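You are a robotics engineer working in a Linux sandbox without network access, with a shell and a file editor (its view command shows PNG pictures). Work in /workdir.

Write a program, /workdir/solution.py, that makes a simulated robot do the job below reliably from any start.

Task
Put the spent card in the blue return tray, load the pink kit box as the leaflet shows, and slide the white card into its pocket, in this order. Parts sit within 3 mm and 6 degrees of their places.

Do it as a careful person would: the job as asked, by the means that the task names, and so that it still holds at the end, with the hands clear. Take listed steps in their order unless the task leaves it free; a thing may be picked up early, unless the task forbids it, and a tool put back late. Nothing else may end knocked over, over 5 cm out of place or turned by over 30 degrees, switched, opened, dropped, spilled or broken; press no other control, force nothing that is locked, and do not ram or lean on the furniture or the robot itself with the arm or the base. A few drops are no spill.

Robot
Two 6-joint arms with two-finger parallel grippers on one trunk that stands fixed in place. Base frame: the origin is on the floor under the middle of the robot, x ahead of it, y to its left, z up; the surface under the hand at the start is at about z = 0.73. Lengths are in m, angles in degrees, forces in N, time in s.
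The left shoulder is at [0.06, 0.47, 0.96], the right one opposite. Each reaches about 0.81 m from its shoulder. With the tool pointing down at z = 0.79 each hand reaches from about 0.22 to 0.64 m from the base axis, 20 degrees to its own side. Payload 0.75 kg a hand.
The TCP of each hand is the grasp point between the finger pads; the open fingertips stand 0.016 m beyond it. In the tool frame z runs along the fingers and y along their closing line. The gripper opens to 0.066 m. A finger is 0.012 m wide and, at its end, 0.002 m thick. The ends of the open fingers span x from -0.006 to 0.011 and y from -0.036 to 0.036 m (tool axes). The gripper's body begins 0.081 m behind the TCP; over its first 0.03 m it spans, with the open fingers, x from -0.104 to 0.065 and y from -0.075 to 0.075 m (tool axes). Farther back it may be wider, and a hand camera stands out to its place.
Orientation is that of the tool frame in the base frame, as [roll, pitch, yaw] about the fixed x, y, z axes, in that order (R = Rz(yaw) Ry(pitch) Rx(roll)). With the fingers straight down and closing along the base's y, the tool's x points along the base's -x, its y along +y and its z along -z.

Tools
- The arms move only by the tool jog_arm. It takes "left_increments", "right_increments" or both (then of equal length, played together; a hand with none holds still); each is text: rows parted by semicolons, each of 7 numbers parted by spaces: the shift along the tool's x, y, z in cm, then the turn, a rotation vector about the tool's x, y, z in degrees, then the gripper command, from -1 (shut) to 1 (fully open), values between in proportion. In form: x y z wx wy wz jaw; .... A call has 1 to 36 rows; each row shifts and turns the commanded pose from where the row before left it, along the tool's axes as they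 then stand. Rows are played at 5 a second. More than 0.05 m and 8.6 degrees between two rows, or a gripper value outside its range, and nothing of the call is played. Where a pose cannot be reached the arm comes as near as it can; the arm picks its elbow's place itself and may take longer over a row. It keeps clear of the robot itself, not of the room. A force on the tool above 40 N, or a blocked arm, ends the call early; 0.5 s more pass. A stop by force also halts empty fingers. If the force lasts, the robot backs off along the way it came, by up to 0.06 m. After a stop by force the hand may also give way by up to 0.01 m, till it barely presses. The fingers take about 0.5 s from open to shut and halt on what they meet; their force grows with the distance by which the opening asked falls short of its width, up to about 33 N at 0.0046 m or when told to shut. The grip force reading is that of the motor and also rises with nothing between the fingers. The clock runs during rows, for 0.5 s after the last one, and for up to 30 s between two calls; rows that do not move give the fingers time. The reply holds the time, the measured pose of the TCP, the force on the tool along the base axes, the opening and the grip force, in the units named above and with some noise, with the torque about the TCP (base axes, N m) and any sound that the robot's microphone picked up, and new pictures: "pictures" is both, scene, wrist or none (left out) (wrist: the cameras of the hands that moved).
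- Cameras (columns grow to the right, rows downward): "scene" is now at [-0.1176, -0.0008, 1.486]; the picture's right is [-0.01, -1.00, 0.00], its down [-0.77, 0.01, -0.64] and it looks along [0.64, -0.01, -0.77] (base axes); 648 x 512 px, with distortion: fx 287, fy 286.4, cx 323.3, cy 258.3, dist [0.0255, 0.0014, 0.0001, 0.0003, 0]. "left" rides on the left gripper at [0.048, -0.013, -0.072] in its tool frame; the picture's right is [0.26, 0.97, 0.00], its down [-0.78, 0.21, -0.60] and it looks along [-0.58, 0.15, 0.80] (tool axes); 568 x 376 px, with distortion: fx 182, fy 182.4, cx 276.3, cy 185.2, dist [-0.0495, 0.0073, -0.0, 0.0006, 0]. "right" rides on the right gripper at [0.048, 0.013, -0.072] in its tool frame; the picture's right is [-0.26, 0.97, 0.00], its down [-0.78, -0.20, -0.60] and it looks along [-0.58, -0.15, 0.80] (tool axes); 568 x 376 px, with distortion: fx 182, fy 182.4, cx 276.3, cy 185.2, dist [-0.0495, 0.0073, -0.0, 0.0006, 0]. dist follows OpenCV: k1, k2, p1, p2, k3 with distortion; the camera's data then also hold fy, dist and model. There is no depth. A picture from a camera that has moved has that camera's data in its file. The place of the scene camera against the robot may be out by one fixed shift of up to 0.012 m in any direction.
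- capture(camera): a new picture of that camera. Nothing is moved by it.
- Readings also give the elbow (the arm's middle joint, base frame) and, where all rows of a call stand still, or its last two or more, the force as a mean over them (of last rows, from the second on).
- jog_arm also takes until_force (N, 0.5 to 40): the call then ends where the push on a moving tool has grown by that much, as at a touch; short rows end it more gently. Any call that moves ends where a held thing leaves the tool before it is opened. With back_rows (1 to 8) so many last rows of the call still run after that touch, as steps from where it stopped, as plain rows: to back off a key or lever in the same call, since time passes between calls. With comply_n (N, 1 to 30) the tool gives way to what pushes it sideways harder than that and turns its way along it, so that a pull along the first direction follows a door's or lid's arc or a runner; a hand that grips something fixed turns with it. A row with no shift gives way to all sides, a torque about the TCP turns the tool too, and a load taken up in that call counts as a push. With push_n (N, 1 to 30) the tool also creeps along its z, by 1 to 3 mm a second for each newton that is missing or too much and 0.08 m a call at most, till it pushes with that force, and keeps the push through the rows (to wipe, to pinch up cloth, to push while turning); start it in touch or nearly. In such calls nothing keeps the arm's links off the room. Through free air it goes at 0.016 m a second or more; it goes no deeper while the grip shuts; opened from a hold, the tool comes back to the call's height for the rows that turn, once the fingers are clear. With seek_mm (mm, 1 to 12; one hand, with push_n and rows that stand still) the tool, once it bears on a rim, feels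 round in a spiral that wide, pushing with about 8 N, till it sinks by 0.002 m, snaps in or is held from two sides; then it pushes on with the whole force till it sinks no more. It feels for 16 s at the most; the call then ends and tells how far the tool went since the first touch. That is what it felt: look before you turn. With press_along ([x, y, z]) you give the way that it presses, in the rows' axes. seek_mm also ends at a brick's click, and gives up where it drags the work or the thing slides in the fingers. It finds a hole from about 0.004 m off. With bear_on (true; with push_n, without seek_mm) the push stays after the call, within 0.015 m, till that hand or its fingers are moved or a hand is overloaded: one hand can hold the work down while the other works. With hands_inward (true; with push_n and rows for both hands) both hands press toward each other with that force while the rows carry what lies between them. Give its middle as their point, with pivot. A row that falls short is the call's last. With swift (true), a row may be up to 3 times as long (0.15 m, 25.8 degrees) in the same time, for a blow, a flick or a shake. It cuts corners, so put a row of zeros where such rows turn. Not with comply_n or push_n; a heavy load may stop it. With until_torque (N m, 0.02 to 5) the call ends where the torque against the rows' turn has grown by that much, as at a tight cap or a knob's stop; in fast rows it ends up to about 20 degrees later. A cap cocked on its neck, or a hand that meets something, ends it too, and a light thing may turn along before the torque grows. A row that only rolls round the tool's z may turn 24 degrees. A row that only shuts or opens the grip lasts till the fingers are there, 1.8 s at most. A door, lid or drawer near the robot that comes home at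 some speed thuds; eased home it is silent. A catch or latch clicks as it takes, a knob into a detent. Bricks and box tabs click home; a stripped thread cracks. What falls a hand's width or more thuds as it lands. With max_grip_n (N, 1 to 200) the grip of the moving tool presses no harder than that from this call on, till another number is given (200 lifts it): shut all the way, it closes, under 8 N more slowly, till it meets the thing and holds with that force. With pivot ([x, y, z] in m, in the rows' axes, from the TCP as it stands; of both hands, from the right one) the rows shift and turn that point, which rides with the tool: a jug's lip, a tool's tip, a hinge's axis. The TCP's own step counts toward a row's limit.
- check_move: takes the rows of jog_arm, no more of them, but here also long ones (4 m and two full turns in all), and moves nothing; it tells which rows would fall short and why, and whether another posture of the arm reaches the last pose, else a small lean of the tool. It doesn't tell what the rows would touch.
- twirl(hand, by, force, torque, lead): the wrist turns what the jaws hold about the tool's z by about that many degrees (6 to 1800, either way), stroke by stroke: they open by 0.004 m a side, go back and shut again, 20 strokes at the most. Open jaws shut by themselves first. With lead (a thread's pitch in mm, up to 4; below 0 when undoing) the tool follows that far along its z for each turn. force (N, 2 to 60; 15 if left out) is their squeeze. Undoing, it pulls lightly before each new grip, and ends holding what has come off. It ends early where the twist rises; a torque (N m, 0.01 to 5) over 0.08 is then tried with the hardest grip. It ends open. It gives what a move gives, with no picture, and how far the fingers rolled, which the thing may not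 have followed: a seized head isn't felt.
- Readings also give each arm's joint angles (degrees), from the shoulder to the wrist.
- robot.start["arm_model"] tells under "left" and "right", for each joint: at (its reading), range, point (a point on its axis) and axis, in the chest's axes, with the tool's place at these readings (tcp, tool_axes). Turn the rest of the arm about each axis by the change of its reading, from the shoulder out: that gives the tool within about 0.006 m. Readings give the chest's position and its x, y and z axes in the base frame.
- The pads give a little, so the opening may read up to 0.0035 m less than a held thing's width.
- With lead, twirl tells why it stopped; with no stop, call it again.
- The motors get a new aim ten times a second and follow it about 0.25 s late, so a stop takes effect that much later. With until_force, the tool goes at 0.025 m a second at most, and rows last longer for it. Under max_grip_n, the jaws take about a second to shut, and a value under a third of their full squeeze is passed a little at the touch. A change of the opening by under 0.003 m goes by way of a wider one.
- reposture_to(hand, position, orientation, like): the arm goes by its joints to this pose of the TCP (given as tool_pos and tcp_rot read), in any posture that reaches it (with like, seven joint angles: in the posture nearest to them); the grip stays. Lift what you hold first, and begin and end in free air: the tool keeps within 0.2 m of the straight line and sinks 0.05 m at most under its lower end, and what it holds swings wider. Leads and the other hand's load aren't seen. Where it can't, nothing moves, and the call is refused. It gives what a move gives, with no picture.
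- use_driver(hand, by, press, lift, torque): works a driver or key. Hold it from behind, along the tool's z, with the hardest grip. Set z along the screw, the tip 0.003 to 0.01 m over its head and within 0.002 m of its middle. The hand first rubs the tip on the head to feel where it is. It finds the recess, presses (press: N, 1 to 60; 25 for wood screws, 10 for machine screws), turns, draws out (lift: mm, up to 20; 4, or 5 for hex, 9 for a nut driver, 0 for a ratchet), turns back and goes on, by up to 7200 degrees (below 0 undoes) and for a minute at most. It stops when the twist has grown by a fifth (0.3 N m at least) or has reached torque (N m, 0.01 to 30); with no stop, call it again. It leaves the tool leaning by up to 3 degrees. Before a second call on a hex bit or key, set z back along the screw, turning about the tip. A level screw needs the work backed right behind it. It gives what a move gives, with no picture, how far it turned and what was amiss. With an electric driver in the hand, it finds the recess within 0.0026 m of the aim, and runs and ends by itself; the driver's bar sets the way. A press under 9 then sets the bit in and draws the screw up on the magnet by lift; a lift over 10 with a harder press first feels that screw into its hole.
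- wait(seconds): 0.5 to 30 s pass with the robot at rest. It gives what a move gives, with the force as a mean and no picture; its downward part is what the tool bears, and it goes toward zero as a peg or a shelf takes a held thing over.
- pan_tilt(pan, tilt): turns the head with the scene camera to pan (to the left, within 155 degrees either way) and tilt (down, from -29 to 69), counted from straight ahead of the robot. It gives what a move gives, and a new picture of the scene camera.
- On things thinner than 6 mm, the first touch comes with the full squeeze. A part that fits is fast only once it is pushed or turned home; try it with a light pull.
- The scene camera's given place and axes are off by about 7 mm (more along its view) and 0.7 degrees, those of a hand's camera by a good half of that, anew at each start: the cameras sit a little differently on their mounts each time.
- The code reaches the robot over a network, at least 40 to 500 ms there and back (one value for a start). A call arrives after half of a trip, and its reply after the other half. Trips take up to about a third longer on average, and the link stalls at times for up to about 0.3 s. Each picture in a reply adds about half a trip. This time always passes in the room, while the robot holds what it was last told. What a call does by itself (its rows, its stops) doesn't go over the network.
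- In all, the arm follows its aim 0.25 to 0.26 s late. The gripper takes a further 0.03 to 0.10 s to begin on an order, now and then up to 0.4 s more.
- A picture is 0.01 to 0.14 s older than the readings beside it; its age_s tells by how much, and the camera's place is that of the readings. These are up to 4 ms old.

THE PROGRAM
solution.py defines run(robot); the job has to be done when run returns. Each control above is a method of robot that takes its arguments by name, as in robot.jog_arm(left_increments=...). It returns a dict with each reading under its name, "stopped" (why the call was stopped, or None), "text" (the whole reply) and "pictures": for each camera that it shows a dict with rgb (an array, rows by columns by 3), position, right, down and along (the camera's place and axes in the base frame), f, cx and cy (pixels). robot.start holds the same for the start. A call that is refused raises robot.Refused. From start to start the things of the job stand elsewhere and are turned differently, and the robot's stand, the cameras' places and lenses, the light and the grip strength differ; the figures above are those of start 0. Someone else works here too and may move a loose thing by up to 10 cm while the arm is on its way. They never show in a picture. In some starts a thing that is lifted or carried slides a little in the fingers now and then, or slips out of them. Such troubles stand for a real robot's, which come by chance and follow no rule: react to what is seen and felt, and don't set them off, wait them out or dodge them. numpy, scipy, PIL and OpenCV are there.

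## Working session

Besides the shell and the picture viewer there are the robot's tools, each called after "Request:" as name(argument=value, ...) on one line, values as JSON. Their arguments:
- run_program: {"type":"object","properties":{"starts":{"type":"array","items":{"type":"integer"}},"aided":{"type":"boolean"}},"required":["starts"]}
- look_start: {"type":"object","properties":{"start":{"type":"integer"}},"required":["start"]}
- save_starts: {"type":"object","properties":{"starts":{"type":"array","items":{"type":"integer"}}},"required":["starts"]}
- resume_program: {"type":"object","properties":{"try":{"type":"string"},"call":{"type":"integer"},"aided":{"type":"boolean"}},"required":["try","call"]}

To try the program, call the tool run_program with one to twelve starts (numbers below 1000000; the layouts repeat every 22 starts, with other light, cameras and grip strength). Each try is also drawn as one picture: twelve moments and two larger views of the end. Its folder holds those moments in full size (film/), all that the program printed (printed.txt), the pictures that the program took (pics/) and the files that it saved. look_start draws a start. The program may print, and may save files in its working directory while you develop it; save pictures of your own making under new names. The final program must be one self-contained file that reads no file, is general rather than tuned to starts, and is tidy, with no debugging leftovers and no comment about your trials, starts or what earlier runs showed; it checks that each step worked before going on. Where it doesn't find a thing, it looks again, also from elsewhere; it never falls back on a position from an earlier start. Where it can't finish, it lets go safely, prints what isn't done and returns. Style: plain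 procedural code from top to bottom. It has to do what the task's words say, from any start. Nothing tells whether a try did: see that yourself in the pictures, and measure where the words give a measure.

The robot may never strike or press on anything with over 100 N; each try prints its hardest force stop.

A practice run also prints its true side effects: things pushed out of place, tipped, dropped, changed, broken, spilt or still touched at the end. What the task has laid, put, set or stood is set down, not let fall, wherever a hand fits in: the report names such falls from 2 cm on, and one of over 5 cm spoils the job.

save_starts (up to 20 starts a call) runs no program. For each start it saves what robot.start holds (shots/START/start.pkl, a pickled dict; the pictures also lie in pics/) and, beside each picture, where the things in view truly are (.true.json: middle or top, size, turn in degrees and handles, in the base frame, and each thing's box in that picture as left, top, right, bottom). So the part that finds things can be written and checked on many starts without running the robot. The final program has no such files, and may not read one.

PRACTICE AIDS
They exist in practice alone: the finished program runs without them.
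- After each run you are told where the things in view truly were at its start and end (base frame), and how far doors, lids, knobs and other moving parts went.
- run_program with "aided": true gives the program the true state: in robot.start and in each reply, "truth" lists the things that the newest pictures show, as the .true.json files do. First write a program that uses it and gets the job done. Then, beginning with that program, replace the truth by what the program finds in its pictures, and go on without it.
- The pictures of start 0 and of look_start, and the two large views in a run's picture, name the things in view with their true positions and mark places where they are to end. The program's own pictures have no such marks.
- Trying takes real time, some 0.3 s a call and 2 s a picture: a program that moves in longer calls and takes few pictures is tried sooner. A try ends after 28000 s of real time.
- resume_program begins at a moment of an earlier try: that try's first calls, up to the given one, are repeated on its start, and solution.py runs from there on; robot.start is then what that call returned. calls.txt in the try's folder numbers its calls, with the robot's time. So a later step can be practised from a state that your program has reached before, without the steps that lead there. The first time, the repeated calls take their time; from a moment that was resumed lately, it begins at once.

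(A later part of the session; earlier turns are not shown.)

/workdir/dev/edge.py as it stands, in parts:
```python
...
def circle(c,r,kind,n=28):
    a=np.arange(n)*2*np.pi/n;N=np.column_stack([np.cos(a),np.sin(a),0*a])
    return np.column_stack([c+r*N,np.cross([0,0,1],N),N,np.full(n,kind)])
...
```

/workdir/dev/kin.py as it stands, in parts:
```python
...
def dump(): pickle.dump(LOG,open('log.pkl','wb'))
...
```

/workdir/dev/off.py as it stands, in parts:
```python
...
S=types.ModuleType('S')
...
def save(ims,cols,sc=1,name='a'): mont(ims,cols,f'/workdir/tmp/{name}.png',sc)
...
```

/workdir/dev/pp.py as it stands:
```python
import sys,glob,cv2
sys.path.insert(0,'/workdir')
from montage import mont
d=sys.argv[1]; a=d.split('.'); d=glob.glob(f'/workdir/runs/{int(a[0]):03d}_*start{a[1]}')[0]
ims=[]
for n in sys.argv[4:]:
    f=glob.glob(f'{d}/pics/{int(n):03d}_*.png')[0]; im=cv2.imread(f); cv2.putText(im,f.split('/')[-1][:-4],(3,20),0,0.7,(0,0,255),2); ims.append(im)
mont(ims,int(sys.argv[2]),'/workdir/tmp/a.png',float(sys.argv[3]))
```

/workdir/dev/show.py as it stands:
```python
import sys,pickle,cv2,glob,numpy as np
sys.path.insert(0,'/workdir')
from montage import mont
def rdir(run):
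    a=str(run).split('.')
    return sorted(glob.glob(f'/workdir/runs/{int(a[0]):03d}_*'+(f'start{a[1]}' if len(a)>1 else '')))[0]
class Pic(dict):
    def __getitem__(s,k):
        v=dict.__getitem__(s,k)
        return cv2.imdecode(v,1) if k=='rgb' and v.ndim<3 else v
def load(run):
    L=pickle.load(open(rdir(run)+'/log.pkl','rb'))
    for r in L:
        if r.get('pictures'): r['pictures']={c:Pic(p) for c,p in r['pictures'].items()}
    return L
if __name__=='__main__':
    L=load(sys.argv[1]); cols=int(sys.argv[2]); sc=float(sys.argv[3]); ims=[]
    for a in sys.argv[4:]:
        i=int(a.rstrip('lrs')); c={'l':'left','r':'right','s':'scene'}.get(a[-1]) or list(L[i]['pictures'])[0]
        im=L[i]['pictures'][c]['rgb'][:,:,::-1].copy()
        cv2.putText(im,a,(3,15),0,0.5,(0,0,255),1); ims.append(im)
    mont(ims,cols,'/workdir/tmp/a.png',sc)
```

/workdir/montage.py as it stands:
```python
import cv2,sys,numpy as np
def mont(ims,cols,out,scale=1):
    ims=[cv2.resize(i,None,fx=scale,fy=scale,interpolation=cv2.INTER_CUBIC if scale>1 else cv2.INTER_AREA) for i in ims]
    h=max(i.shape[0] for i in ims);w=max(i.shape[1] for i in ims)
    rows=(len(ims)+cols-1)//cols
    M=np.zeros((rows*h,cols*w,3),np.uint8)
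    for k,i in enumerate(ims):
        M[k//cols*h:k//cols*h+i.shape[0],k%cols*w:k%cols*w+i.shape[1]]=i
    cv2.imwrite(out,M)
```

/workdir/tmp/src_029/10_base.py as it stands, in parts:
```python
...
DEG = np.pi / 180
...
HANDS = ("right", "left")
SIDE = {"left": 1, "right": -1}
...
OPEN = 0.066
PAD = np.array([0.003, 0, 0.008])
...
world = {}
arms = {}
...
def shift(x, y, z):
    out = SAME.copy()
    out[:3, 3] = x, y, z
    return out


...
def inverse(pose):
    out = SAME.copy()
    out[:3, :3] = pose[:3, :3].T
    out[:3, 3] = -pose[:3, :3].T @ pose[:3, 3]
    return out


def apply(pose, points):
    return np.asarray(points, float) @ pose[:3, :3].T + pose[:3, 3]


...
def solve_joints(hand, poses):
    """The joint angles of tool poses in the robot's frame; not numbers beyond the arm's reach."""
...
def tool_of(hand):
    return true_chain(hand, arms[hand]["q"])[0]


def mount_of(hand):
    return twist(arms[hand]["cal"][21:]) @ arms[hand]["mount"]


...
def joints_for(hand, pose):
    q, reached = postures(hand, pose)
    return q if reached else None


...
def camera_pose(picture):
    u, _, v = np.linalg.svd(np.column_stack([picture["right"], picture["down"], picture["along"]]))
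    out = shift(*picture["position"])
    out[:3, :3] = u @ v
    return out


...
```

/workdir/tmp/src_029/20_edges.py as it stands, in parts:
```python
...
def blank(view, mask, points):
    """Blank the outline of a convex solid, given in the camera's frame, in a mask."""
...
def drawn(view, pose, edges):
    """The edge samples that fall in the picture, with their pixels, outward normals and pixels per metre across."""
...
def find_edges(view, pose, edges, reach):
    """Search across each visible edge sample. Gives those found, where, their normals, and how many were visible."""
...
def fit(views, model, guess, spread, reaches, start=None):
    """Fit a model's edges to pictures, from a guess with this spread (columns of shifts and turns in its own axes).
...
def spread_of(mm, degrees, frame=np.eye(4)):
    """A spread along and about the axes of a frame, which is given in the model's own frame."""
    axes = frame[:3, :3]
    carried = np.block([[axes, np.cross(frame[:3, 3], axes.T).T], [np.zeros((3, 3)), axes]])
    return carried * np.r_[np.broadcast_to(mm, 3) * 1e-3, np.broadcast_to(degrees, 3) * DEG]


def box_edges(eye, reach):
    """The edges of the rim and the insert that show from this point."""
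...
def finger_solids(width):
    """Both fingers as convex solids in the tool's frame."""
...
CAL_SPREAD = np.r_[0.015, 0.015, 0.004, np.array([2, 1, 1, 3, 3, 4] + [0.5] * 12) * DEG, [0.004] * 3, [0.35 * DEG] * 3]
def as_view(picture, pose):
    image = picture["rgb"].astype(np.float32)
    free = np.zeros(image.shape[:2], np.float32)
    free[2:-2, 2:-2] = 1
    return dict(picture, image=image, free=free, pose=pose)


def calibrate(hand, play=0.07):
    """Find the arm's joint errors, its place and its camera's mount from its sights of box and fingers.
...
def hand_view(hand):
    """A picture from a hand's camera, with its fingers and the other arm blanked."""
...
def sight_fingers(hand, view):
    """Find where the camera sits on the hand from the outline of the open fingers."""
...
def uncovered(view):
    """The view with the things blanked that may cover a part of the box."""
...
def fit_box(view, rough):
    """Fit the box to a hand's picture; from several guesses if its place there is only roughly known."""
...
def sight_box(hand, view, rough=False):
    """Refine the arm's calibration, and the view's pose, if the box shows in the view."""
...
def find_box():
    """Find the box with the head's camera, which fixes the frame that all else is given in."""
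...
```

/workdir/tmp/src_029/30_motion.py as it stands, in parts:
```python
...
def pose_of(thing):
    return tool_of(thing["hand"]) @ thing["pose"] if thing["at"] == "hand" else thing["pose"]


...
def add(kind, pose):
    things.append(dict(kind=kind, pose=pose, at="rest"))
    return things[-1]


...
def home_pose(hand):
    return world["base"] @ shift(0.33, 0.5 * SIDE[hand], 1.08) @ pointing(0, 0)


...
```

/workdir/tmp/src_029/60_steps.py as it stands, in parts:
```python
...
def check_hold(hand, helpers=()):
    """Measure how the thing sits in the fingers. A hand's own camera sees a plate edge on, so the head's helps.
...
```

```bash
cd /workdir; export OPENBLAS_NUM_THREADS=1; cat > dev/rp.py <<'E'
"""replay the pictures of a final-build try through the calibration"""
import sys,json; sys.path.insert(0,'/workdir/dev')
from off import *
a=sys.argv[1].split('.'); d=glob.glob(f'/workdir/runs/{int(a[0]):03d}_*start{a[1]}')[0]
M=pickle.load(open('/workdir/tmp/mounts.pkl','rb'))
def pic(f):
    p=json.load(open(f[:-4]+'.json')); p['rgb']=cv2.imread(f)[:,:,::-1].copy(); return p
F=sorted(glob.glob(d+'/pics/*.png'))[5:]
class R:
    def pan_tilt(s,**k): return dict(pictures=dict(scene=pic(F[0])))
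    def capture(s,camera): return dict(pictures={camera:s.p})
r=R(); S.world.update(robot=r,base=np.eye(4),unseen=0)
for h in HANDS: S.arms[h]=dict(shoulder=np.array([0.06,0.47*SIDE[h],0.96]),mount=M[h],cal=np.zeros(27),prior=np.zeros(27),doubt=np.diag(CAL_SPREAD**2),sights=[],settled=False,held=None,width=OPEN,q=np.zeros(6))
find_box(); print(S.fmt(inverse(S.world['base'])))
for h in HANDS: S.arms[h]['q']=joints_for(h,home_pose(h))
n={h:0 for h in HANDS}; fg={h:0 for h in HANDS}; lo=int(sys.argv[2]); hi=int(sys.argv[3]); C0={}
for f in F[1:]:
    k,h=f.split('/')[-1][:-4].split('_'); k=int(k); r.p=pic(f)
    if k>hi: break
    if h=='scene':
        if k>=lo:
            v=as_view(r.p,S.world['head']); g=max((fit([v],box_edges,shift(x,0,0),spread_of((20,20,.01),(.01,.01,3)),(6,4,3,2)) for x in (0,-.01)),key=lambda f:f['good']); print(k,'scene',S.fmt(g['pose']),g['share'])
        continue
    arm=S.arms[h]; arm['q']=solve_joints(h,camera_pose(r.p)@inverse(M[h])); v=hand_view(h)
    if n[h]<6:
        if fg[h]<2: fg[h]+=sight_fingers(h,v); v['pose']=tool_of(h)@mount_of(h)
        sight_box(h,v,rough=n[h]<3); n[h]+=1
        if n[h]==6: arm['settled']=True; calibrate(h); C0[h]=arm['cal'].copy()
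        continue
    for s in finger_solids(.02): blank(v,v['free'],apply(inverse(mount_of(h)),s))
    if k>=lo:
        keep=arm['cal']; arm['cal']=C0[h]; v0=dict(v,pose=tool_of(h)@mount_of(h)); tip=apply(tool_of(h),PAD); arm['cal']=keep
        g=max((fit([v0],box_edges,shift(x,y,0),spread_of(20,4),(8,4,2.5,2)) for x,y in ((0,0),(-.008,0),(-.016,0),(.008,0),(0,.008),(0,-.008))),key=lambda f:f['good'])
    sight_box(h,v)
    if k>=lo: print(k,h[0],'raw box shift at tip',(apply(g['pose'],tip)-tip)*1e3,g['good'],'%.2f'%g['share'],'| tip true',apply(inverse(g['pose']),tip)*1e3,'believed',apply(tool_of(h),PAD)*1e3,S.world['res'][:3] if S.world['res'][0]=='nobox' else S.world['res'][:2])
E
python3 - <<'E'
import sys; sys.path.insert(0,'/workdir/dev')
from off import *
for r in ('28.135','28.140'):
    L=load(r); M={h:L[20]['cal'][h][1] for h in HANDS}; print(M['left'][:3].round(4).ravel()*100)
pickle.dump(M,open('/workdir/tmp/mounts.pkl','wb'))
E
python3 dev/rp.py 29.152 128 410 2>&1 | cut -c1-170
```

```text
[ 25.26 -77.71 -57.64   4.71  96.76  20.3   15.04  -1.29   0.01 -59.57  80.32  -7.22]
[ 25.51 -77.5  -57.82   4.81  96.69  20.43  15.27  -1.23  -0.02 -59.81  80.14  -7.22]
(510.6 42.0 730.0 | yaw -0.5 lean 0.0)
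130 l raw box shift at tip [-0.8  -1.1  -2.08] 168 0.80 | tip true [-73.59 -45.53 186.26] believed [-73.81 -46.05 184.73] (168, 0.8)
133 l raw box shift at tip [-0.02 -1.04 -2.57] 144 0.77 | tip true [-68.64 -51.93 169.93] believed [-68.26 -52.45 168.33] (149, 0.8)
137 l raw box shift at tip [ 0.15 -0.92 -2.26] 109 0.70 | tip true [-66.26 -57.57 155.33] believed [-65.47 -58.04 153.82] (109, 0.69)
139 l raw box shift at tip [-0.08 -0.24 -1.42] 90 0.65 | tip true [ 67.85 108.05 154.37] believed [ 68.32 108.18 153.76] (89, 0.64)
141 l raw box shift at tip [ 0.17 -0.21 -1.31] 60 0.65 | tip true [ 71.32 111.43 136.99] believed [ 72.15 111.5  136.67] ('nobox', 60, 0.65)
146 l raw box shift at tip [-0.12 -0.27 -1.18] 46 0.60 | tip true [ 71.79 108.25 119.03] believed [ 72.44 108.17 119.03] ('nobox', 44, 0.56)
149 l raw box shift at tip [ 0.09 -0.41 -1.25] 122 0.71 | tip true [ 65.58 112.05 168.98] believed [ 65.69 111.7  168.26] (112, 0.65)
153 r raw box shift at tip [0. 0. 0.] 0 0.00 | tip true [-160.95 -283.72   76.18] believed [-169.62 -282.78   75.36] ('nobox', 0, 0.0)
155 r raw box shift at tip [0. 0. 0.] 0 0.00 | tip true [-165.16 -283.02   69.73] believed [-173.82 -282.04   68.92] ('nobox', 0, 0.0)
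159 r raw box shift at tip [0. 0. 0.] 0 0.00 | tip true [-166.5  -278.28   54.14] believed [-175.09 -277.28   53.42] ('nobox', 0, 0.0)
163 r raw box shift at tip [ 0.27  0.09 -0.86] 154 0.63 | tip true [-64.   -53.67 173.23] believed [-64.4  -53.19 171.99] (161, 0.67)
165 r raw box shift at tip [ 0.82 -0.27  0.06] 122 0.62 | tip true [-69.75 -55.66 138.78] believed [-71.92 -55.8  138.49] (110, 0.55)
169 r raw box shift at tip [ 0.68 -0.34 -0.09] 117 0.60 | tip true [-66.19 -52.13 132.25] believed [-69.18 -52.38 132.09] (111, 0.56)
175 l raw box shift at tip [-0.62 -0.88 -2.08] 174 0.81 | tip true [-72.37 -45.48 184.71] believed [-72.31 -45.77 183.49] (174, 0.81)
177 l raw box shift at tip [-0.13 -0.39 -2.28] 148 0.80 | tip true [-65.68 -51.19 169.22] believed [-65.16 -51.24 168.05] (149, 0.8)
181 l raw box shift at tip [ 0.19 -0.91 -2.68] 107 0.66 | tip true [-66.05 -53.82 154.05] believed [-65.16 -54.43 152.63] ('nobox', 81, 0.5)
184 l raw box shift at tip [ 0.09  0.01 -1.18] 106 0.64 | tip true [ -0.38 107.98 155.94] believed [ -0.59 108.23 155.31] (103, 0.62)
186 l raw box shift at tip [ 0.29 -0.12 -0.96] 87 0.63 | tip true [ -6.6  111.17 136.44] believed [ -5.85 111.17 136.  ] (87, 0.63)
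191 l raw box shift at tip [ 0.44 -0.35 -1.1 ] 84 0.64 | tip true [-10.46 107.31 128.35] believed [ -9.69 107.31 127.84] (82, 0.63)
194 r raw box shift at tip [ 0.88 -1.73  1.34] 208 0.77 | tip true [-18.44  12.45 201.59] believed [-18.73  12.73 202.03] (206, 0.76)
195 l raw box shift at tip [ 0.34 -0.24 -1.1 ] 106 0.65 | tip true [ -9.12 106.64 150.06] believed [ -9.34 106.71 149.46] (83, 0.51)
196 r raw box shift at tip [ 1.25 -1.76  1.28] 225 0.78 | tip true [-18.69  12.69 201.81] believed [-18.63  12.91 202.15] (224, 0.78)
199 l raw box shift at tip [ 0.25 -0.33 -0.86] 96 0.65 | tip true [-16.64 107.99 134.9 ] believed [-15.9  108.   134.47] (95, 0.64)
200 r raw box shift at tip [ 0.89 -1.48  1.46] 211 0.75 | tip true [-17.96  13.03 202.06] believed [-18.08  13.34 202.45] (209, 0.75)
205 l raw box shift at tip [ 0.57 -0.32 -0.83] 91 0.62 | tip true [-25.94 106.05 125.26] believed [-25.14 106.09 124.79] (91, 0.62)
206 r raw box shift at tip [ 1.41 -1.4   1.41] 195 0.72 | tip true [-18.57  13.38 201.5 ] believed [-18.58  13.79 201.93] (191, 0.71)
208 l raw box shift at tip [ 0.46 -0.51 -0.85] 94 0.61 | tip true [-27.77 108.94 132.47] believed [-27.03 108.93 131.96] (94, 0.61)
209 r raw box shift at tip [ 1.39 -1.38  1.66] 196 0.70 | tip true [-18.54  13.55 200.94] believed [-18.38  14.   201.45] (195, 0.69)
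212 l raw box shift at tip [ 0.78 -0.82 -1.  ] 99 0.68 | tip true [-23.75 106.6  125.1 ] believed [-22.98 106.32 124.65] (97, 0.67)
213 r raw box shift at tip [ 1.49 -1.52  1.24] 196 0.72 | tip true [-18.68  13.79 200.54] believed [-18.76  14.1  200.76] (191, 0.7)
215 l raw box shift at tip [ 0.3  -0.33 -0.94] 97 0.65 | tip true [-27.39 108.34 128.66] believed [-26.63 108.4  128.12] (97, 0.65)
217 r raw box shift at tip [ 1.42 -1.58  1.46] 195 0.71 | tip true [-18.71  13.95 199.99] believed [-18.54  14.23 200.3 ] (195, 0.71)
222 l raw box shift at tip [ 0.72 -0.5  -0.78] 93 0.64 | tip true [-18.33 101.43 125.19] believed [-17.58 101.16 124.77] (86, 0.6)
223 r raw box shift at tip [ 1.51 -1.39  1.12] 194 0.72 | tip true [-18.83  14.25 199.34] believed [-18.81  14.36 199.41] (185, 0.68)
225 l raw box shift at tip [ 0.37 -0.61 -0.89] 96 0.64 | tip true [-27.1  107.31 129.21] believed [-26.35 107.3  128.67] (96, 0.64)
226 r raw box shift at tip [ 1.19 -1.35  1.42] 199 0.73 | tip true [-18.52  14.21 198.72] believed [-18.57  14.39 198.96] (194, 0.71)
229 l raw box shift at tip [ 0.48 -0.47 -0.66] 92 0.63 | tip true [-21.95 104.07 125.08] believed [-21.14 103.87 124.73] (91, 0.63)
230 r raw box shift at tip [ 1.49 -1.38  1.19] 193 0.71 | tip true [-19.01  14.21 198.4 ] believed [-18.86  14.39 198.49] (193, 0.71)
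232 l raw box shift at tip [ 0.21 -0.54 -0.96] 93 0.62 | tip true [-29.66 108.41 130.41] believed [-28.92 108.46 129.8 ] (93, 0.62)
233 r raw box shift at tip [ 1.12 -1.44  1.35] 198 0.72 | tip true [-18.64  14.26 197.9 ] believed [-18.58  14.45 198.08] (197, 0.72)
237 l raw box shift at tip [ 0.63 -0.71 -1.05] 91 0.62 | tip true [-24.12 105.36 125.23] believed [-23.36 105.18 124.66] (90, 0.62)
238 r raw box shift at tip [ 1.25 -1.57  1.08] 198 0.73 | tip true [-18.78  14.28 197.63] believed [-18.83  14.38 197.63] (193, 0.71)
241 l raw box shift at tip [ 0.36 -0.6  -1.07] 104 0.64 | tip true [-24.82 105.97 144.21] believed [-24.43 106.   143.43] ('nobox', 73, 0.44)
243 l raw box shift at tip [ 0.35 -0.53 -1.17] 103 0.59 | tip true [-30.18 109.5  150.3 ] believed [-29.84 109.63 149.31] ('nobox', 78, 0.45)
245 l raw box shift at tip [ 0.34 -0.5  -0.85] 101 0.66 | tip true [-28.05 107.47 132.64] believed [-27.28 107.53 132.07] (98, 0.64)
249 l raw box shift at tip [ 0.56 -0.45 -0.71] 94 0.65 | tip true [-28.59 106.16 125.22] believed [-27.79 106.2  124.78] (94, 0.65)
252 r raw box shift at tip [ 0.49 -0.98  1.27] 205 0.76 | tip true [-20.16  13.55 213.08] believed [-20.61  13.99 213.29] (204, 0.76)
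253 l raw box shift at tip [ 0.15 -0.23 -0.96] 104 0.63 | tip true [-29.43 107.09 146.44] believed [-29.15 107.44 145.58] ('nobox', 82, 0.48)
254 r raw box shift at tip [ 0.66 -1.07  1.21] 219 0.75 | tip true [-20.37  13.79 213.95] believed [-20.51  14.13 214.11] (219, 0.75)
257 l raw box shift at tip [ 0.2  -0.38 -0.77] 103 0.67 | tip true [-29.29 106.39 131.02] believed [-28.53 106.43 130.54] (103, 0.67)
258 r raw box shift at tip [ 0.71 -1.15  1.46] 200 0.75 | tip true [-20.58  14.14 216.26] believed [-20.58  14.54 216.61] (200, 0.75)
262 l raw box shift at tip [ 0.39 -0.63 -0.91] 95 0.66 | tip true [-26.31 106.4  125.29] believed [-25.63 106.26 124.81] (94, 0.65)
263 r raw box shift at tip [ 1.15 -0.51  1.35] 192 0.74 | tip true [-20.81  14.44 219.7 ] believed [-20.84  14.94 219.97] (191, 0.73)
265 l raw box shift at tip [ 0.48 -0.56 -1.15] 99 0.66 | tip true [-26.73 112.81 131.03] believed [-26.03 112.78 130.29] (98, 0.65)
266 r raw box shift at tip [ 1.18 -0.91  1.25] 205 0.76 | tip true [-20.81  14.76 220.84] believed [-20.8   15.12 221.03] (205, 0.76)
271 l raw box shift at tip [ 0.65 -0.51 -1.03] 100 0.69 | tip true [-25.29 107.45 125.28] believed [-24.54 107.32 124.67] (93, 0.65)
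272 r raw box shift at tip [ 1.24 -0.97  1.36] 202 0.78 | tip true [-20.98  15.12 223.83] believed [-21.08  15.38 224.09] (202, 0.78)
274 l raw box shift at tip [ 0.5  -0.33 -0.96] 94 0.64 | tip true [-27.86 107.37 128.44] believed [-27.23 107.46 127.89] (88, 0.59)
275 r raw box shift at tip [ 1.19 -0.84  1.54] 198 0.76 | tip true [-21.13  15.13 224.45] believed [-21.08  15.5  224.84] (198, 0.76)
278 l raw box shift at tip [ 0.76 -0.53 -1.05] 102 0.69 | tip true [-26.96 105.02 125.31] believed [-26.31 104.85 124.72] (102, 0.69)
279 r raw box shift at tip [ 1.45 -0.93  0.9 ] 195 0.77 | tip true [-21.26  15.13 225.81] believed [-21.38  15.44 225.75] (195, 0.77)
282 l raw box shift at tip [ 0.46 -0.59 -0.81] 99 0.66 | tip true [-26.74 106.33 131.9 ] believed [-25.95 106.36 131.41] (100, 0.66)
283 r raw box shift at tip [ 1.31 -0.85  1.34] 202 0.78 | tip true [-21.4   15.27 226.32] believed [-21.26  15.6  226.58] (202, 0.78)
287 l raw box shift at tip [ 0.65 -0.6  -0.85] 96 0.68 | tip true [-25.95 106.8  125.24] believed [-25.24 106.65 124.78] (96, 0.68)
288 r raw box shift at tip [ 0.96 -1.06  0.99] 197 0.78 | tip true [-21.15  15.32 227.82] believed [-21.3   15.49 227.81] (197, 0.78)
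291 l raw box shift at tip [ 0.45 -0.11 -1.07] 99 0.66 | tip true [-30.62 106.7  129.36] believed [-29.91 106.82 128.67] (98, 0.65)
292 r raw box shift at tip [ 1.17 -1.04  1.04] 201 0.80 | tip true [-21.12  15.41 228.49] believed [-21.31  15.54 228.5 ] (200, 0.8)
296 l raw box shift at tip [ 0.67 -0.33 -0.8 ] 97 0.66 | tip true [-25.68 105.01 125.08] believed [-24.96 104.82 124.67] (97, 0.66)
297 r raw box shift at tip [ 0.67 -0.99  0.98] 198 0.80 | tip true [-20.75  15.3  229.74] believed [-21.44  15.49 229.7 ] (196, 0.79)
300 l raw box shift at tip [ 0.34 -0.47 -1.01] 105 0.65 | tip true [-25.88 104.69 142.93] believed [-25.15 104.82 142.21] (103, 0.64)
305 l raw box shift at tip [ 8.34 -7.58  0.79] 19 0.54 | tip true [-188.24  -60.33  131.66] believed [-178.75  -66.58  133.31] ('nobox', 0, 0.0)
308 l raw box shift at tip [ 8.28 -8.33  1.3 ] 17 0.57 | tip true [-188.51  -69.53  130.25] believed [-179.08  -76.55  132.53] ('nobox', 15, 0.54)
323 l raw box shift at tip [0. 0. 0.] 0 0.00 | tip true [-253.82   57.26   56.22] believed [-251.56   58.81   57.35] ('nobox', 0, 0.0)
325 l raw box shift at tip [0. 0. 0.] 0 0.00 | tip true [-260.01   60.44   24.72] believed [-257.64   61.76   26.14] ('nobox', 0, 0.0)
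329 l raw box shift at tip [0. 0. 0.] 0 0.00 | tip true [-255.66   60.56   18.51] believed [-253.24   61.8    20.  ] ('nobox', 0, 0.0)
336 scene (12.4 -0.1 -0.0 | yaw 0.8 lean 0.0) 0.9318181818181818
338 l raw box shift at tip [ 0.33 -8.26 -0.12] 42 0.56 | tip true [-283.84  114.54  175.16] believed [-282.19  108.48  174.13] ('nobox', 41, 0.55)
340 l raw box shift at tip [10.74 -1.52 -0.16] 247 0.97 | tip true [-126.99   93.79  262.13] believed [-124.64   94.25  261.83] (246, 0.97)
343 r raw box shift at tip [10.5  -4.52  3.07] 41 0.62 | tip true [-258.06  -60.47  176.67] believed [-248.83  -64.2   179.22] ('nobox', 38, 0.53)
347 l raw box shift at tip [10.35 -2.62 -4.71] 213 0.98 | tip true [-162.21  163.11  249.28] believed [-159.79  162.39  243.8 ] (211, 0.97)
349 l raw box shift at tip [ 9.82 -2.27 -2.61] 118 0.95 | tip true [-160.    153.17  247.96] believed [-158.61  153.66  244.72] (118, 0.95)
351 l raw box shift at tip [ 9.82 -1.65  0.06] 76 0.95 | tip true [-141.99  124.44  203.76] believed [-142.36  124.79  204.65] (77, 0.95)
357 l raw box shift at tip [-9.4   3.45  0.55] 53 0.72 | tip true [-119.5   126.48  155.59] believed [-138.65  131.63  156.94] ('nobox', 22, 0.31)
360 l raw box shift at tip [-8.25  4.46 -2.24] 66 0.53 | tip true [-157.08  146.47  163.38] believed [-174.88  153.9   161.12] ('nobox', 53, 0.41)
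362 scene (-9.3 2.5 0.0 | yaw -0.0 lean 0.0) 0.9246794871794872
364 l raw box shift at tip [-8.98  2.87  0.09] 286 0.93 | tip true [-106.49   88.79  260.61] believed [-122.87   92.84  260.61] (286, 0.93)
366 l raw box shift at tip [-2.34 -6.44 -3.82] 47 0.59 | tip true [-270.06  112.76  178.9 ] believed [-278.56  109.33  174.62] ('nobox', 43, 0.54)
368 l raw box shift at tip [ 8.47 -0.52 -0.71] 28 1.00 | tip true [-256.13  298.69  179.02] believed [-251.39  299.84  176.84] ('nobox', 28, 1.0)
370 l raw box shift at tip [-11.83   2.25  -0.67] 303 0.89 | tip true [-124.11   67.87  244.96] believed [-133.99   68.23  244.47] (295, 0.87)
372 l raw box shift at tip [-9.84  3.02 -0.71] 168 0.62 | tip true [-90.89  61.68 203.78] believed [-98.8   61.82 203.99] ('nobox', 92, 0.45)
375 l raw box shift at tip [-10.14   2.73  -3.89] 218 0.98 | tip true [-117.99  164.57  249.99] believed [-117.19  164.78  246.24] (218, 0.98)
377 l raw box shift at tip [-9.95  2.84 -1.69] 150 0.75 | tip true [-119.35  157.74  245.92] believed [-118.86  158.51  244.31] (149, 0.74)
379 l raw box shift at tip [-11.76   1.68  -1.35] 213 0.86 | tip true [-79.31 136.63 181.2 ] believed [-79.32 136.28 180.32] (213, 0.86)
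381 scene (-9.3 2.5 0.0 | yaw -0.0 lean 0.0) 0.9246794871794872
383 l raw box shift at tip [-9.68  2.37 -0.44] 316 0.99 | tip true [-83.62  90.2  262.27] believed [-82.56  90.43 262.1 ] (315, 0.99)
385 l raw box shift at tip [-10.31   3.09  -1.13] 305 0.92 | tip true [  4.31 100.15 256.77] believed [  5.2  101.05 255.68] (305, 0.92)
387 l raw box shift at tip [-0.01 -2.74 -6.  ] 58 0.63 | tip true [-264.42  110.58  180.2 ] believed [-252.25  106.22  174.23] ('nobox', 57, 0.64)
389 l raw box shift at tip [-10.96   2.67  -1.65] 305 0.88 | tip true [-133.53   63.19  247.75] believed [-133.44   63.01  246.45] (305, 0.88)
391 l raw box shift at tip [-9.29  2.18  0.1 ] 211 0.85 | tip true [-102.43   53.36  241.97] believed [-101.83   53.05  242.29] (211, 0.85)
394 l raw box shift at tip [-10.2    3.38  -0.1 ] 248 0.85 | tip true [-133.44  163.18  245.53] believed [-132.97  163.01  245.68] (247, 0.85)
396 l raw box shift at tip [-10.59   2.    -0.84] 153 0.83 | tip true [-100.97  148.68  244.36] believed [-100.78  148.56  243.79] (153, 0.83)
398 scene (-9.3 2.5 0.0 | yaw -0.0 lean 0.0) 0.9310897435897436
400 l raw box shift at tip [-9.75  2.33 -0.35] 301 0.97 | tip true [-83.42  92.72 261.74] believed [-82.45  92.82 261.57] (301, 0.97)
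402 l raw box shift at tip [-0.41 -2.66 -5.57] 64 0.69 | tip true [-262.21  110.46  181.17] believed [-251.15  105.4   175.66] ('nobox', 57, 0.63)
404 l raw box shift at tip [ 0.35  7.55 -0.21] 27 1.00 | tip true [-244.62  290.83  176.32] believed [-231.67  296.14  175.7 ] ('nobox', 25, 1.0)
406 l raw box shift at tip [-11.04   2.5   -1.62] 310 0.89 | tip true [-133.06   62.51  247.47] believed [-133.03   62.27  246.17] (309, 0.88)
408 l raw box shift at tip [-9.22  1.99 -0.27] 213 0.85 | tip true [-102.67   53.9   243.1 ] believed [-102.2    53.8   243.03] (213, 0.85)
```

```bash
cd /workdir; export OPENBLAS_NUM_THREADS=1; cat > dev/rp2.py <<'E'
import sys; sys.argv=['x','29.152','999','177']
exec(open('/workdir/dev/rp.py').read())
th=None
for f in F:
    k,h=f.split('/')[-1][:-4].split('_'); k=int(k); r.p=pic(f)
    if not 181<=k<=245 or h!='left': continue
    arm=S.arms[h]; arm['q']=solve_joints(h,camera_pose(r.p)@inverse(M[h])); arm['width']=.0185
    T=tool_of(h)
    if th is None:
        P=inverse(T)@shift(*apply(T,PAD)-(0,0,.027)); th=add('pin',P); th.update(at='hand',hand=h,as_taken=P); arm['held']=th
    check_hold(h)
    print(k,'q',arm['q']/DEG,'pin',S.fmt(pose_of(th)),'tool z',tool_of(h)[:3,2])
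E
python3 dev/rp2.py 2>&1 | cut -c1-200 | tail -42; sed -n '150,182p' runs/029_start152/calls.txt | tr '\n' ';'
```

```text
(510.6 42.0 730.0 | yaw -0.5 lean 0.0)
  locate pin (-65.7 -52.6 129.2 | yaw 0.1 lean 3.2) moved [-0.28  1.29  3.4   2.85  1.3   0.09] 101 0.57 0.69 (112, 0.75) w 18.5
181 q [-47.55  49.5   45.92  -7.39  70.39  26.69] pin (-65.7 -52.6 129.2 | yaw 0.1 lean 3.2) tool z [ 0.1  -0.25 -0.96]
  locate pin (2.0 108.4 131.8 | yaw 40.1 lean 0.2) moved [-0.05  0.13  0.58 -1.18 -0.51 -0.04] 112 0.68 0.65 (88, 0.58) w 18.5
184 q [-33.79  32.76  76.3    0.63  53.79  -1.67] pin (2.0 108.4 131.8 | yaw 40.1 lean 0.2) tool z [ 0.27 -0.15 -0.95]
  locate pin (3.4 112.0 113.0 | yaw 40.0 lean 2.2) moved [ 0.09  0.18  0.04  0.17 -0.22 -0.09] 112 0.69 0.63 (69, 0.58) w 18.5
186 q [-33.61  34.19  77.21  -0.23  53.69  -1.18] pin (3.4 112.0 113.0 | yaw 40.0 lean 2.2) tool z [ 0.23 -0.14 -0.96]
  locate pin (2.0 108.6 107.0 | yaw 40.0 lean 1.4) moved [-0.64  1.69  2.18  1.84  1.18  0.15] 113 0.69 0.67 (66, 0.62) w 18.5
191 q [-34.58  33.05  81.59   1.35  47.55  -3.04] pin (2.0 108.6 107.0 | yaw 40.0 lean 1.4) tool z [ 0.28 -0.15 -0.95]
  locate pin (8.4 108.1 128.8 | yaw 40.4 lean 0.9) moved [-0.31  0.34  0.59 -0.53  0.03  0.08] 110 0.72 0.71 (74, 0.52) w 18.5
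195 q [-34.57  31.52  79.83   1.26  50.69  -2.96] pin (8.4 108.1 128.8 | yaw 40.4 lean 0.9) tool z [ 0.28 -0.15 -0.95]
  locate pin (9.5 108.9 113.8 | yaw 40.2 lean 4.0) moved [ 0.01 -0.53 -0.51  0.17  0.33  0.1 ] 112 0.70 0.64 (68, 0.55) w 18.5
199 q [-34.49  32.8   80.07  -0.22  51.72  -1.98] pin (9.5 108.9 113.8 | yaw 40.2 lean 4.0) tool z [ 0.23 -0.15 -0.96]
  locate pin (2.1 107.9 107.0 | yaw 39.7 lean 1.0) moved [ 0.07  1.04  2.96  0.01 -0.91 -0.32] 109 0.70 0.68 (66, 0.68) w 18.5
205 q [-35.64  31.28  85.29   1.49  45.81  -4.06] pin (2.1 107.9 107.0 | yaw 39.7 lean 1.0) tool z [ 0.27 -0.16 -0.95]
  locate pin (-0.4 110.5 113.7 | yaw 40.0 lean 1.7) moved [ 0.27 -0.55 -0.34  0.43  0.04 -0.04] 110 0.68 0.66 (68, 0.6) w 18.5
208 q [-35.56  30.2   85.64   1.56  46.7   -4.33] pin (-0.4 110.5 113.7 | yaw 40.0 lean 1.7) tool z [ 0.27 -0.15 -0.95]
  locate pin (3.8 108.1 106.7 | yaw 40.1 lean 1.7) moved [-0.18  0.46  0.18  0.46  0.32  0.05] 111 0.68 0.60 (65, 0.67) w 18.5
212 q [-35.67  31.51  85.04   2.2   45.57  -5.  ] pin (3.8 108.1 106.7 | yaw 40.1 lean 1.7) tool z [ 0.28 -0.15 -0.95]
  locate pin (2.8 110.0 110.2 | yaw 40.4 lean 1.3) moved [ 0.07 -0.34  0.09 -0.97 -0.32  0.01] 109 0.69 0.60 (67, 0.64) w 18.5
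215 q [-35.65  30.69  85.57   1.83  46.45  -4.89] pin (2.8 110.0 110.2 | yaw 40.4 lean 1.3) tool z [ 0.27 -0.15 -0.95]
  locate pin (10.0 103.5 108.0 | yaw 40.1 lean 0.8) moved [-1.09  2.74  1.21  2.25  0.73  0.01] 109 0.61 0.62 (68, 0.61) w 18.5
222 q [-35.53  31.5   85.61   1.5   42.5   -4.54] pin (10.0 103.5 108.0 | yaw 40.1 lean 0.8) tool z [ 0.31 -0.19 -0.93]
  locate pin (4.2 108.9 110.4 | yaw 40.3 lean 4.6) moved [ 0.86 -2.34 -1.45  0.99  0.37 -0.  ] 110 0.71 0.62 (67, 0.61) w 18.5
225 q [-35.54  30.71  85.45   1.12  46.31  -4.39] pin (4.2 108.9 110.4 | yaw 40.3 lean 4.6) tool z [ 0.27 -0.16 -0.95]
  locate pin (9.8 105.7 107.0 | yaw 39.8 lean 1.0) moved [-0.07  0.45  0.47 -1.97 -0.77 -0.03] 109 0.64 0.68 (68, 0.64) w 18.5
229 q [-35.67  31.39  85.42   1.91  44.25  -4.56] pin (9.8 105.7 107.0 | yaw 39.8 lean 1.0) tool z [ 0.29 -0.17 -0.94]
  locate pin (0.6 110.2 111.8 | yaw 39.9 lean 3.5) moved [ 0.03 -0.55 -0.25  0.45  0.35  0.08] 109 0.67 0.66 (69, 0.63) w 18.5
232 q [-35.68  30.39  85.64   1.34  47.    -4.08] pin (0.6 110.2 111.8 | yaw 39.9 lean 3.5) tool z [ 0.26 -0.15 -0.95]
  locate pin (6.7 106.8 106.9 | yaw 39.4 lean 1.0) moved [-0.14  0.37  0.3  -1.29 -0.49 -0.01] 109 0.67 0.65 (63, 0.6) w 18.5
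237 q [-35.57  31.44  85.17   1.34  45.29  -3.7 ] pin (6.7 106.8 106.9 | yaw 39.4 lean 1.0) tool z [ 0.28 -0.16 -0.95]
  locate pin (8.2 107.8 125.7 | yaw 39.7 lean 0.6) moved [ 0.43 -0.21  0.21 -0.37 -0.46 -0.16] 109 0.68 0.68 (73, 0.51) w 18.5
241 q [-35.6   29.65  84.34   1.34  47.92  -3.67] pin (8.2 107.8 125.7 | yaw 39.7 lean 0.6) tool z [ 0.28 -0.16 -0.95]
  locate pin (2.6 111.3 131.6 | yaw 39.9 lean 0.4) moved [-0.08  0.02  0.04 -0.2  -0.02  0.03] 109 0.69 0.65 ('nobox', 77) w 18.5
243 q [-35.52  28.02  85.9    0.97  47.96  -3.68] pin (2.6 111.3 131.6 | yaw 39.9 lean 0.4) tool z [ 0.28 -0.16 -0.95]
  locate pin (4.0 109.1 114.1 | yaw 39.8 lean 1.2) moved [-0.07 -0.04 -0.41  0.64  0.28  0.03] 110 0.68 0.68 (77, 0.61) w 18.5
245 q [-35.5   30.01  86.05   0.85  45.95  -3.62] pin (4.0 109.1 114.1 | yaw 39.8 lean 1.2) tool z [ 0.27 -0.17 -0.95]
150 374.5 s jog_arm;151 376.3 s jog_arm;152 377.9 s jog_arm;153 378.2 s capture;154 384.0 s jog_arm;155 384.3 s capture;156 386.7 s jog_arm;157 387.0 s capture;158 388.9 s jog_arm;159 390.2 s jog_arm;160 392.4 s jog_arm;161 394.2 s jog_arm;162 394.5 s capture;163 396.7 s jog_arm;164 403.3 s jog_arm;165 403.6 s capture;166 404.1 s capture;167 404.6 s capture;168 406.9 s jog_arm;169 407.2 s capture;170 407.8 s capture;171 409.9 s jog_arm;172 411.1 s jog_arm;173 413.4 s jog_arm;174 415.1 s jog_arm;175 415.4 s capture;176 416.0 s capture;177 418.0 s jog_arm;178 418.4 s capture;179 418.9 s capture;180 421.5 s jog_arm;181 423.3 s jog_arm;182 423.7 s capture;
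```

```bash
cd /workdir; export OPENBLAS_NUM_THREADS=1; cat > dev/rp3.py <<'E'
import sys; sys.argv=['x','29.152','999','177']
exec(open('/workdir/dev/rp.py').read())
th=None; ims=[]
for f in F:
    k,h=f.split('/')[-1][:-4].split('_'); k=int(k); r.p=pic(f)
    if not 181<=k<=208 or h!='left': continue
    arm=S.arms[h]; arm['q']=solve_joints(h,camera_pose(r.p)@inverse(M[h])); arm['width']=.0185
    T=tool_of(h)
    if th is None:
        P=inverse(T)@shift(*apply(T,PAD)-(0,0,.027)); th=add('pin',P); th.update(at='hand',hand=h,as_taken=P); arm['held']=th
    v=uncovered(hand_view(h)); g=fit_box(v,False); tip=apply(tool_of(h),PAD)
    e,uv,nn,n=find_edges(v,g['pose'],box_edges(apply(inverse(g['pose']),v['pose'][:3,3]),2),2)
    im=(255*(v['rgb'][:,:,::-1]/255.)**.6).astype(np.uint8); im[v['free']<.5]//=2; im=cv2.resize(im,None,fx=1.3,fy=1.3)
    for u in drawn(v,g['pose'],box_edges(v['pose'][:3,3],2))[1]: cv2.circle(im,tuple((u*1.3).round().astype(int)),1,(255,0,0),-1)
    for u,ee in zip(uv,e): cv2.circle(im,tuple((u*1.3).round().astype(int)),2,[(0,255,255),(0,255,0),(0,0,255)][int(ee[9])],-1)
    C=np.linalg.inv(g['info']+np.linalg.inv(spread_of(20,4)@spread_of(20,4).T)); J=np.hstack([np.eye(3),np.cross(np.eye(3),tip).T])
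    print(k,'shift',(apply(g['pose'],tip)-tip)*1e3,'sd',np.sqrt(np.diag(J@C@J.T))*1e3,g['good'],'%.2f'%g['share'])
    S.dbg=lambda *a:0; check_hold(h); print('   applied',(apply(tool_of(h),PAD)-tip)*1e3)
    if k in (184,186,191,195,199,205): ims.append(im)
save(ims,2)
E
python3 dev/rp3.py 2>&1 | cut -c1-200 | tail -42
```

```text
(510.6 42.0 730.0 | yaw -0.5 lean 0.0)
181 shift [ 0.39 -0.33 -0.91] sd [0.2  0.2  0.27] 112 0.75
   applied [-0.25  0.48  0.12]
184 shift [-3.1  -0.04  1.9 ] sd [0.69 0.22 0.12] 88 0.58
   applied [ 2.86 -0.48 -1.2 ]
186 shift [-10.31  -0.27   0.11] sd [0.5  0.16 0.2 ] 69 0.58
   applied [8.34 0.16 0.15]
191 shift [-2.94 -0.31 -0.11] sd [0.5  0.16 0.16] 66 0.62
   applied [2.52 0.35 0.12]
195 shift [-8.36 -0.34  0.69] sd [0.57 0.17 0.13] 74 0.52
   applied [ 5.82 -0.18 -0.28]
199 shift [-11.44  -0.37   0.29] sd [0.33 0.16 0.17] 68 0.55
   applied [ 9.28 -0.17  0.18]
205 shift [-0.96 -0.4   0.12] sd [0.42 0.15 0.14] 66 0.68
   applied [ 1.02  0.44 -0.03]
208 shift [1.11 0.02 0.11] sd [0.84 0.14 0.13] 68 0.60
   applied [-0.96  0.03 -0.07]
```

View /workdir/tmp/a.png

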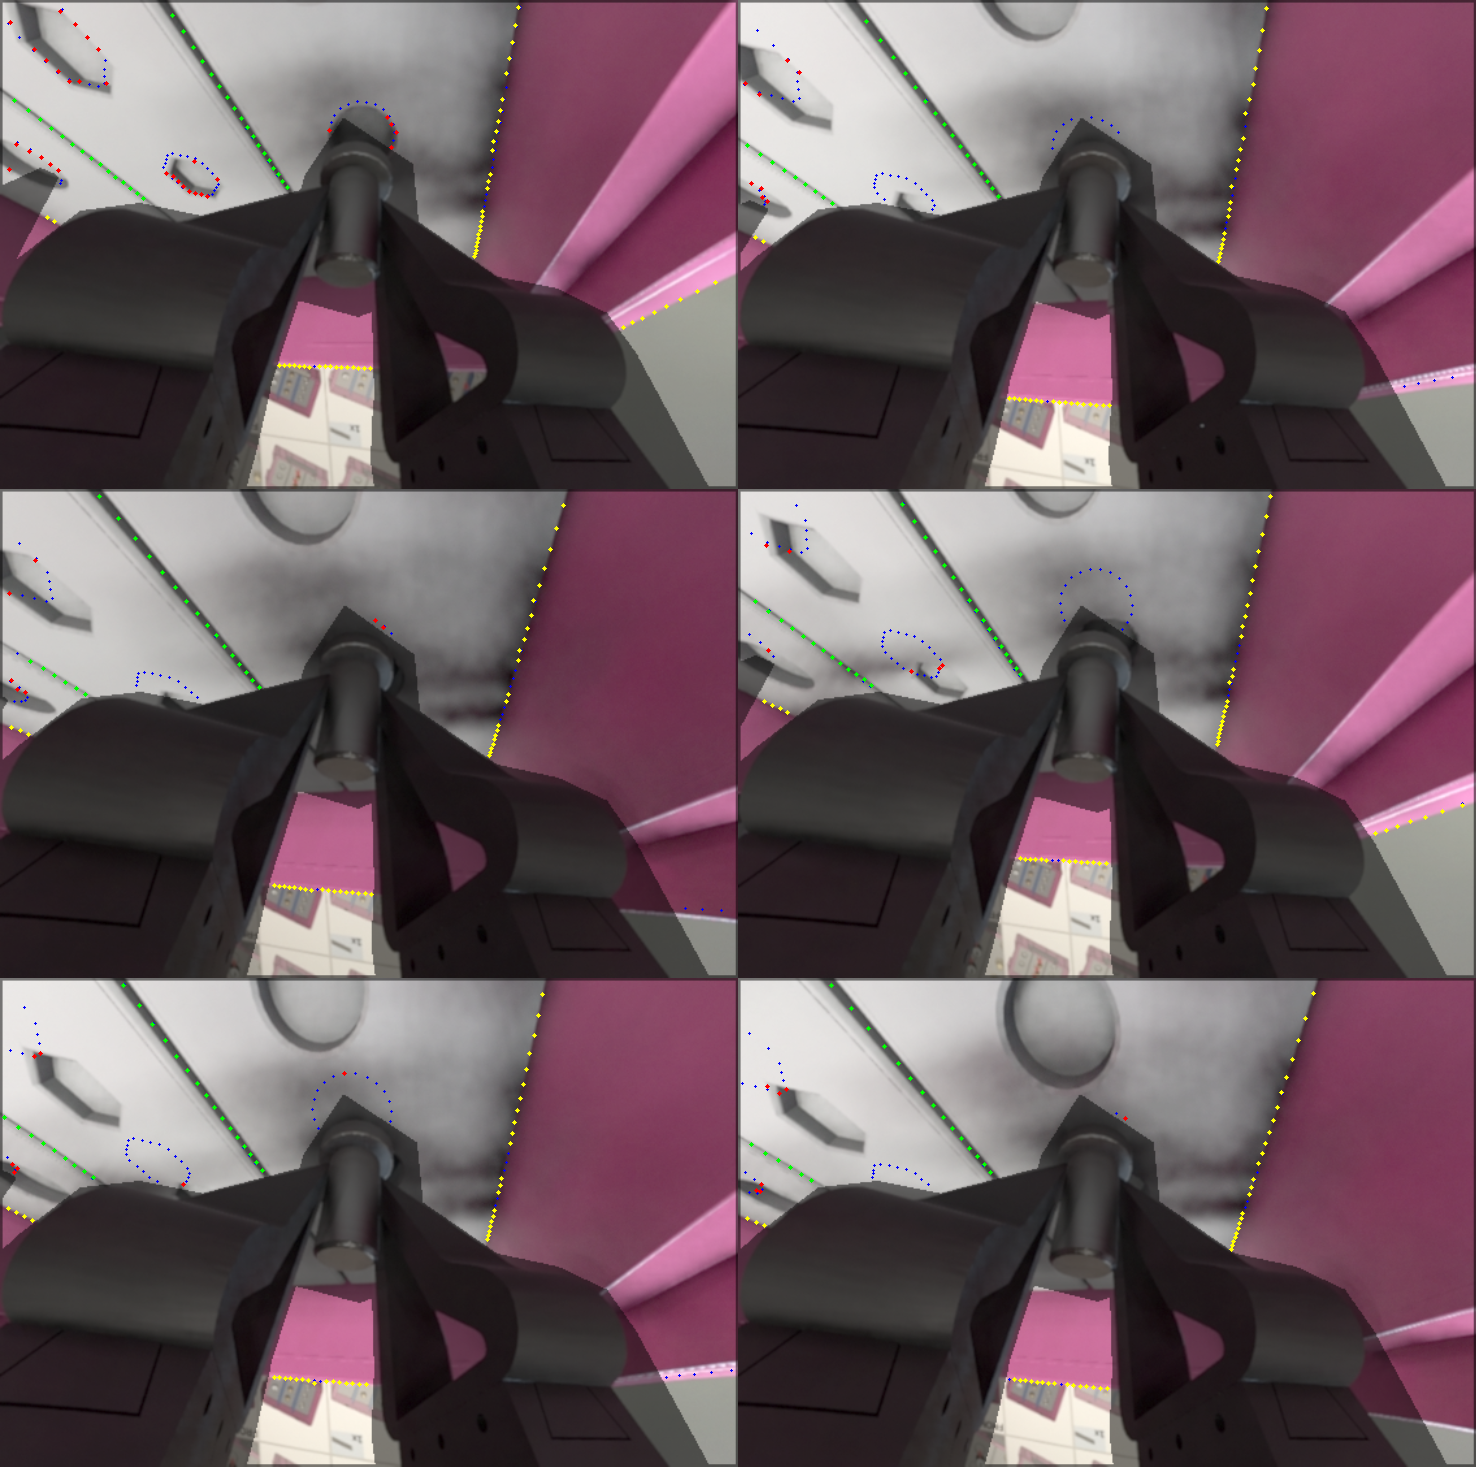

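```bash
cd /workdir; python3 dev/pp.py 29.149 3 0.8 77 79 84 85 97 101 102 106 110; sed -n '64,82p' runs/029_start149/calls.txt | tr '\n' ';'
```

```text
64 180.7 s jog_arm;65 183.4 s jog_arm;66 183.8 s capture;67 184.5 s capture;68 189.6 s jog_arm;69 190.9 s reposture_to;70 194.8 s jog_arm;71 195.2 s capture;72 198.9 s jog_arm;73 199.3 s capture;74 204.7 s jog_arm;75 205.1 s capture;76 206.9 s jog_arm;77 207.3 s capture;78 209.5 s jog_arm;79 211.4 s jog_arm;80 214.1 s jog_arm;81 214.5 s capture;82 215.2 s capture;
```

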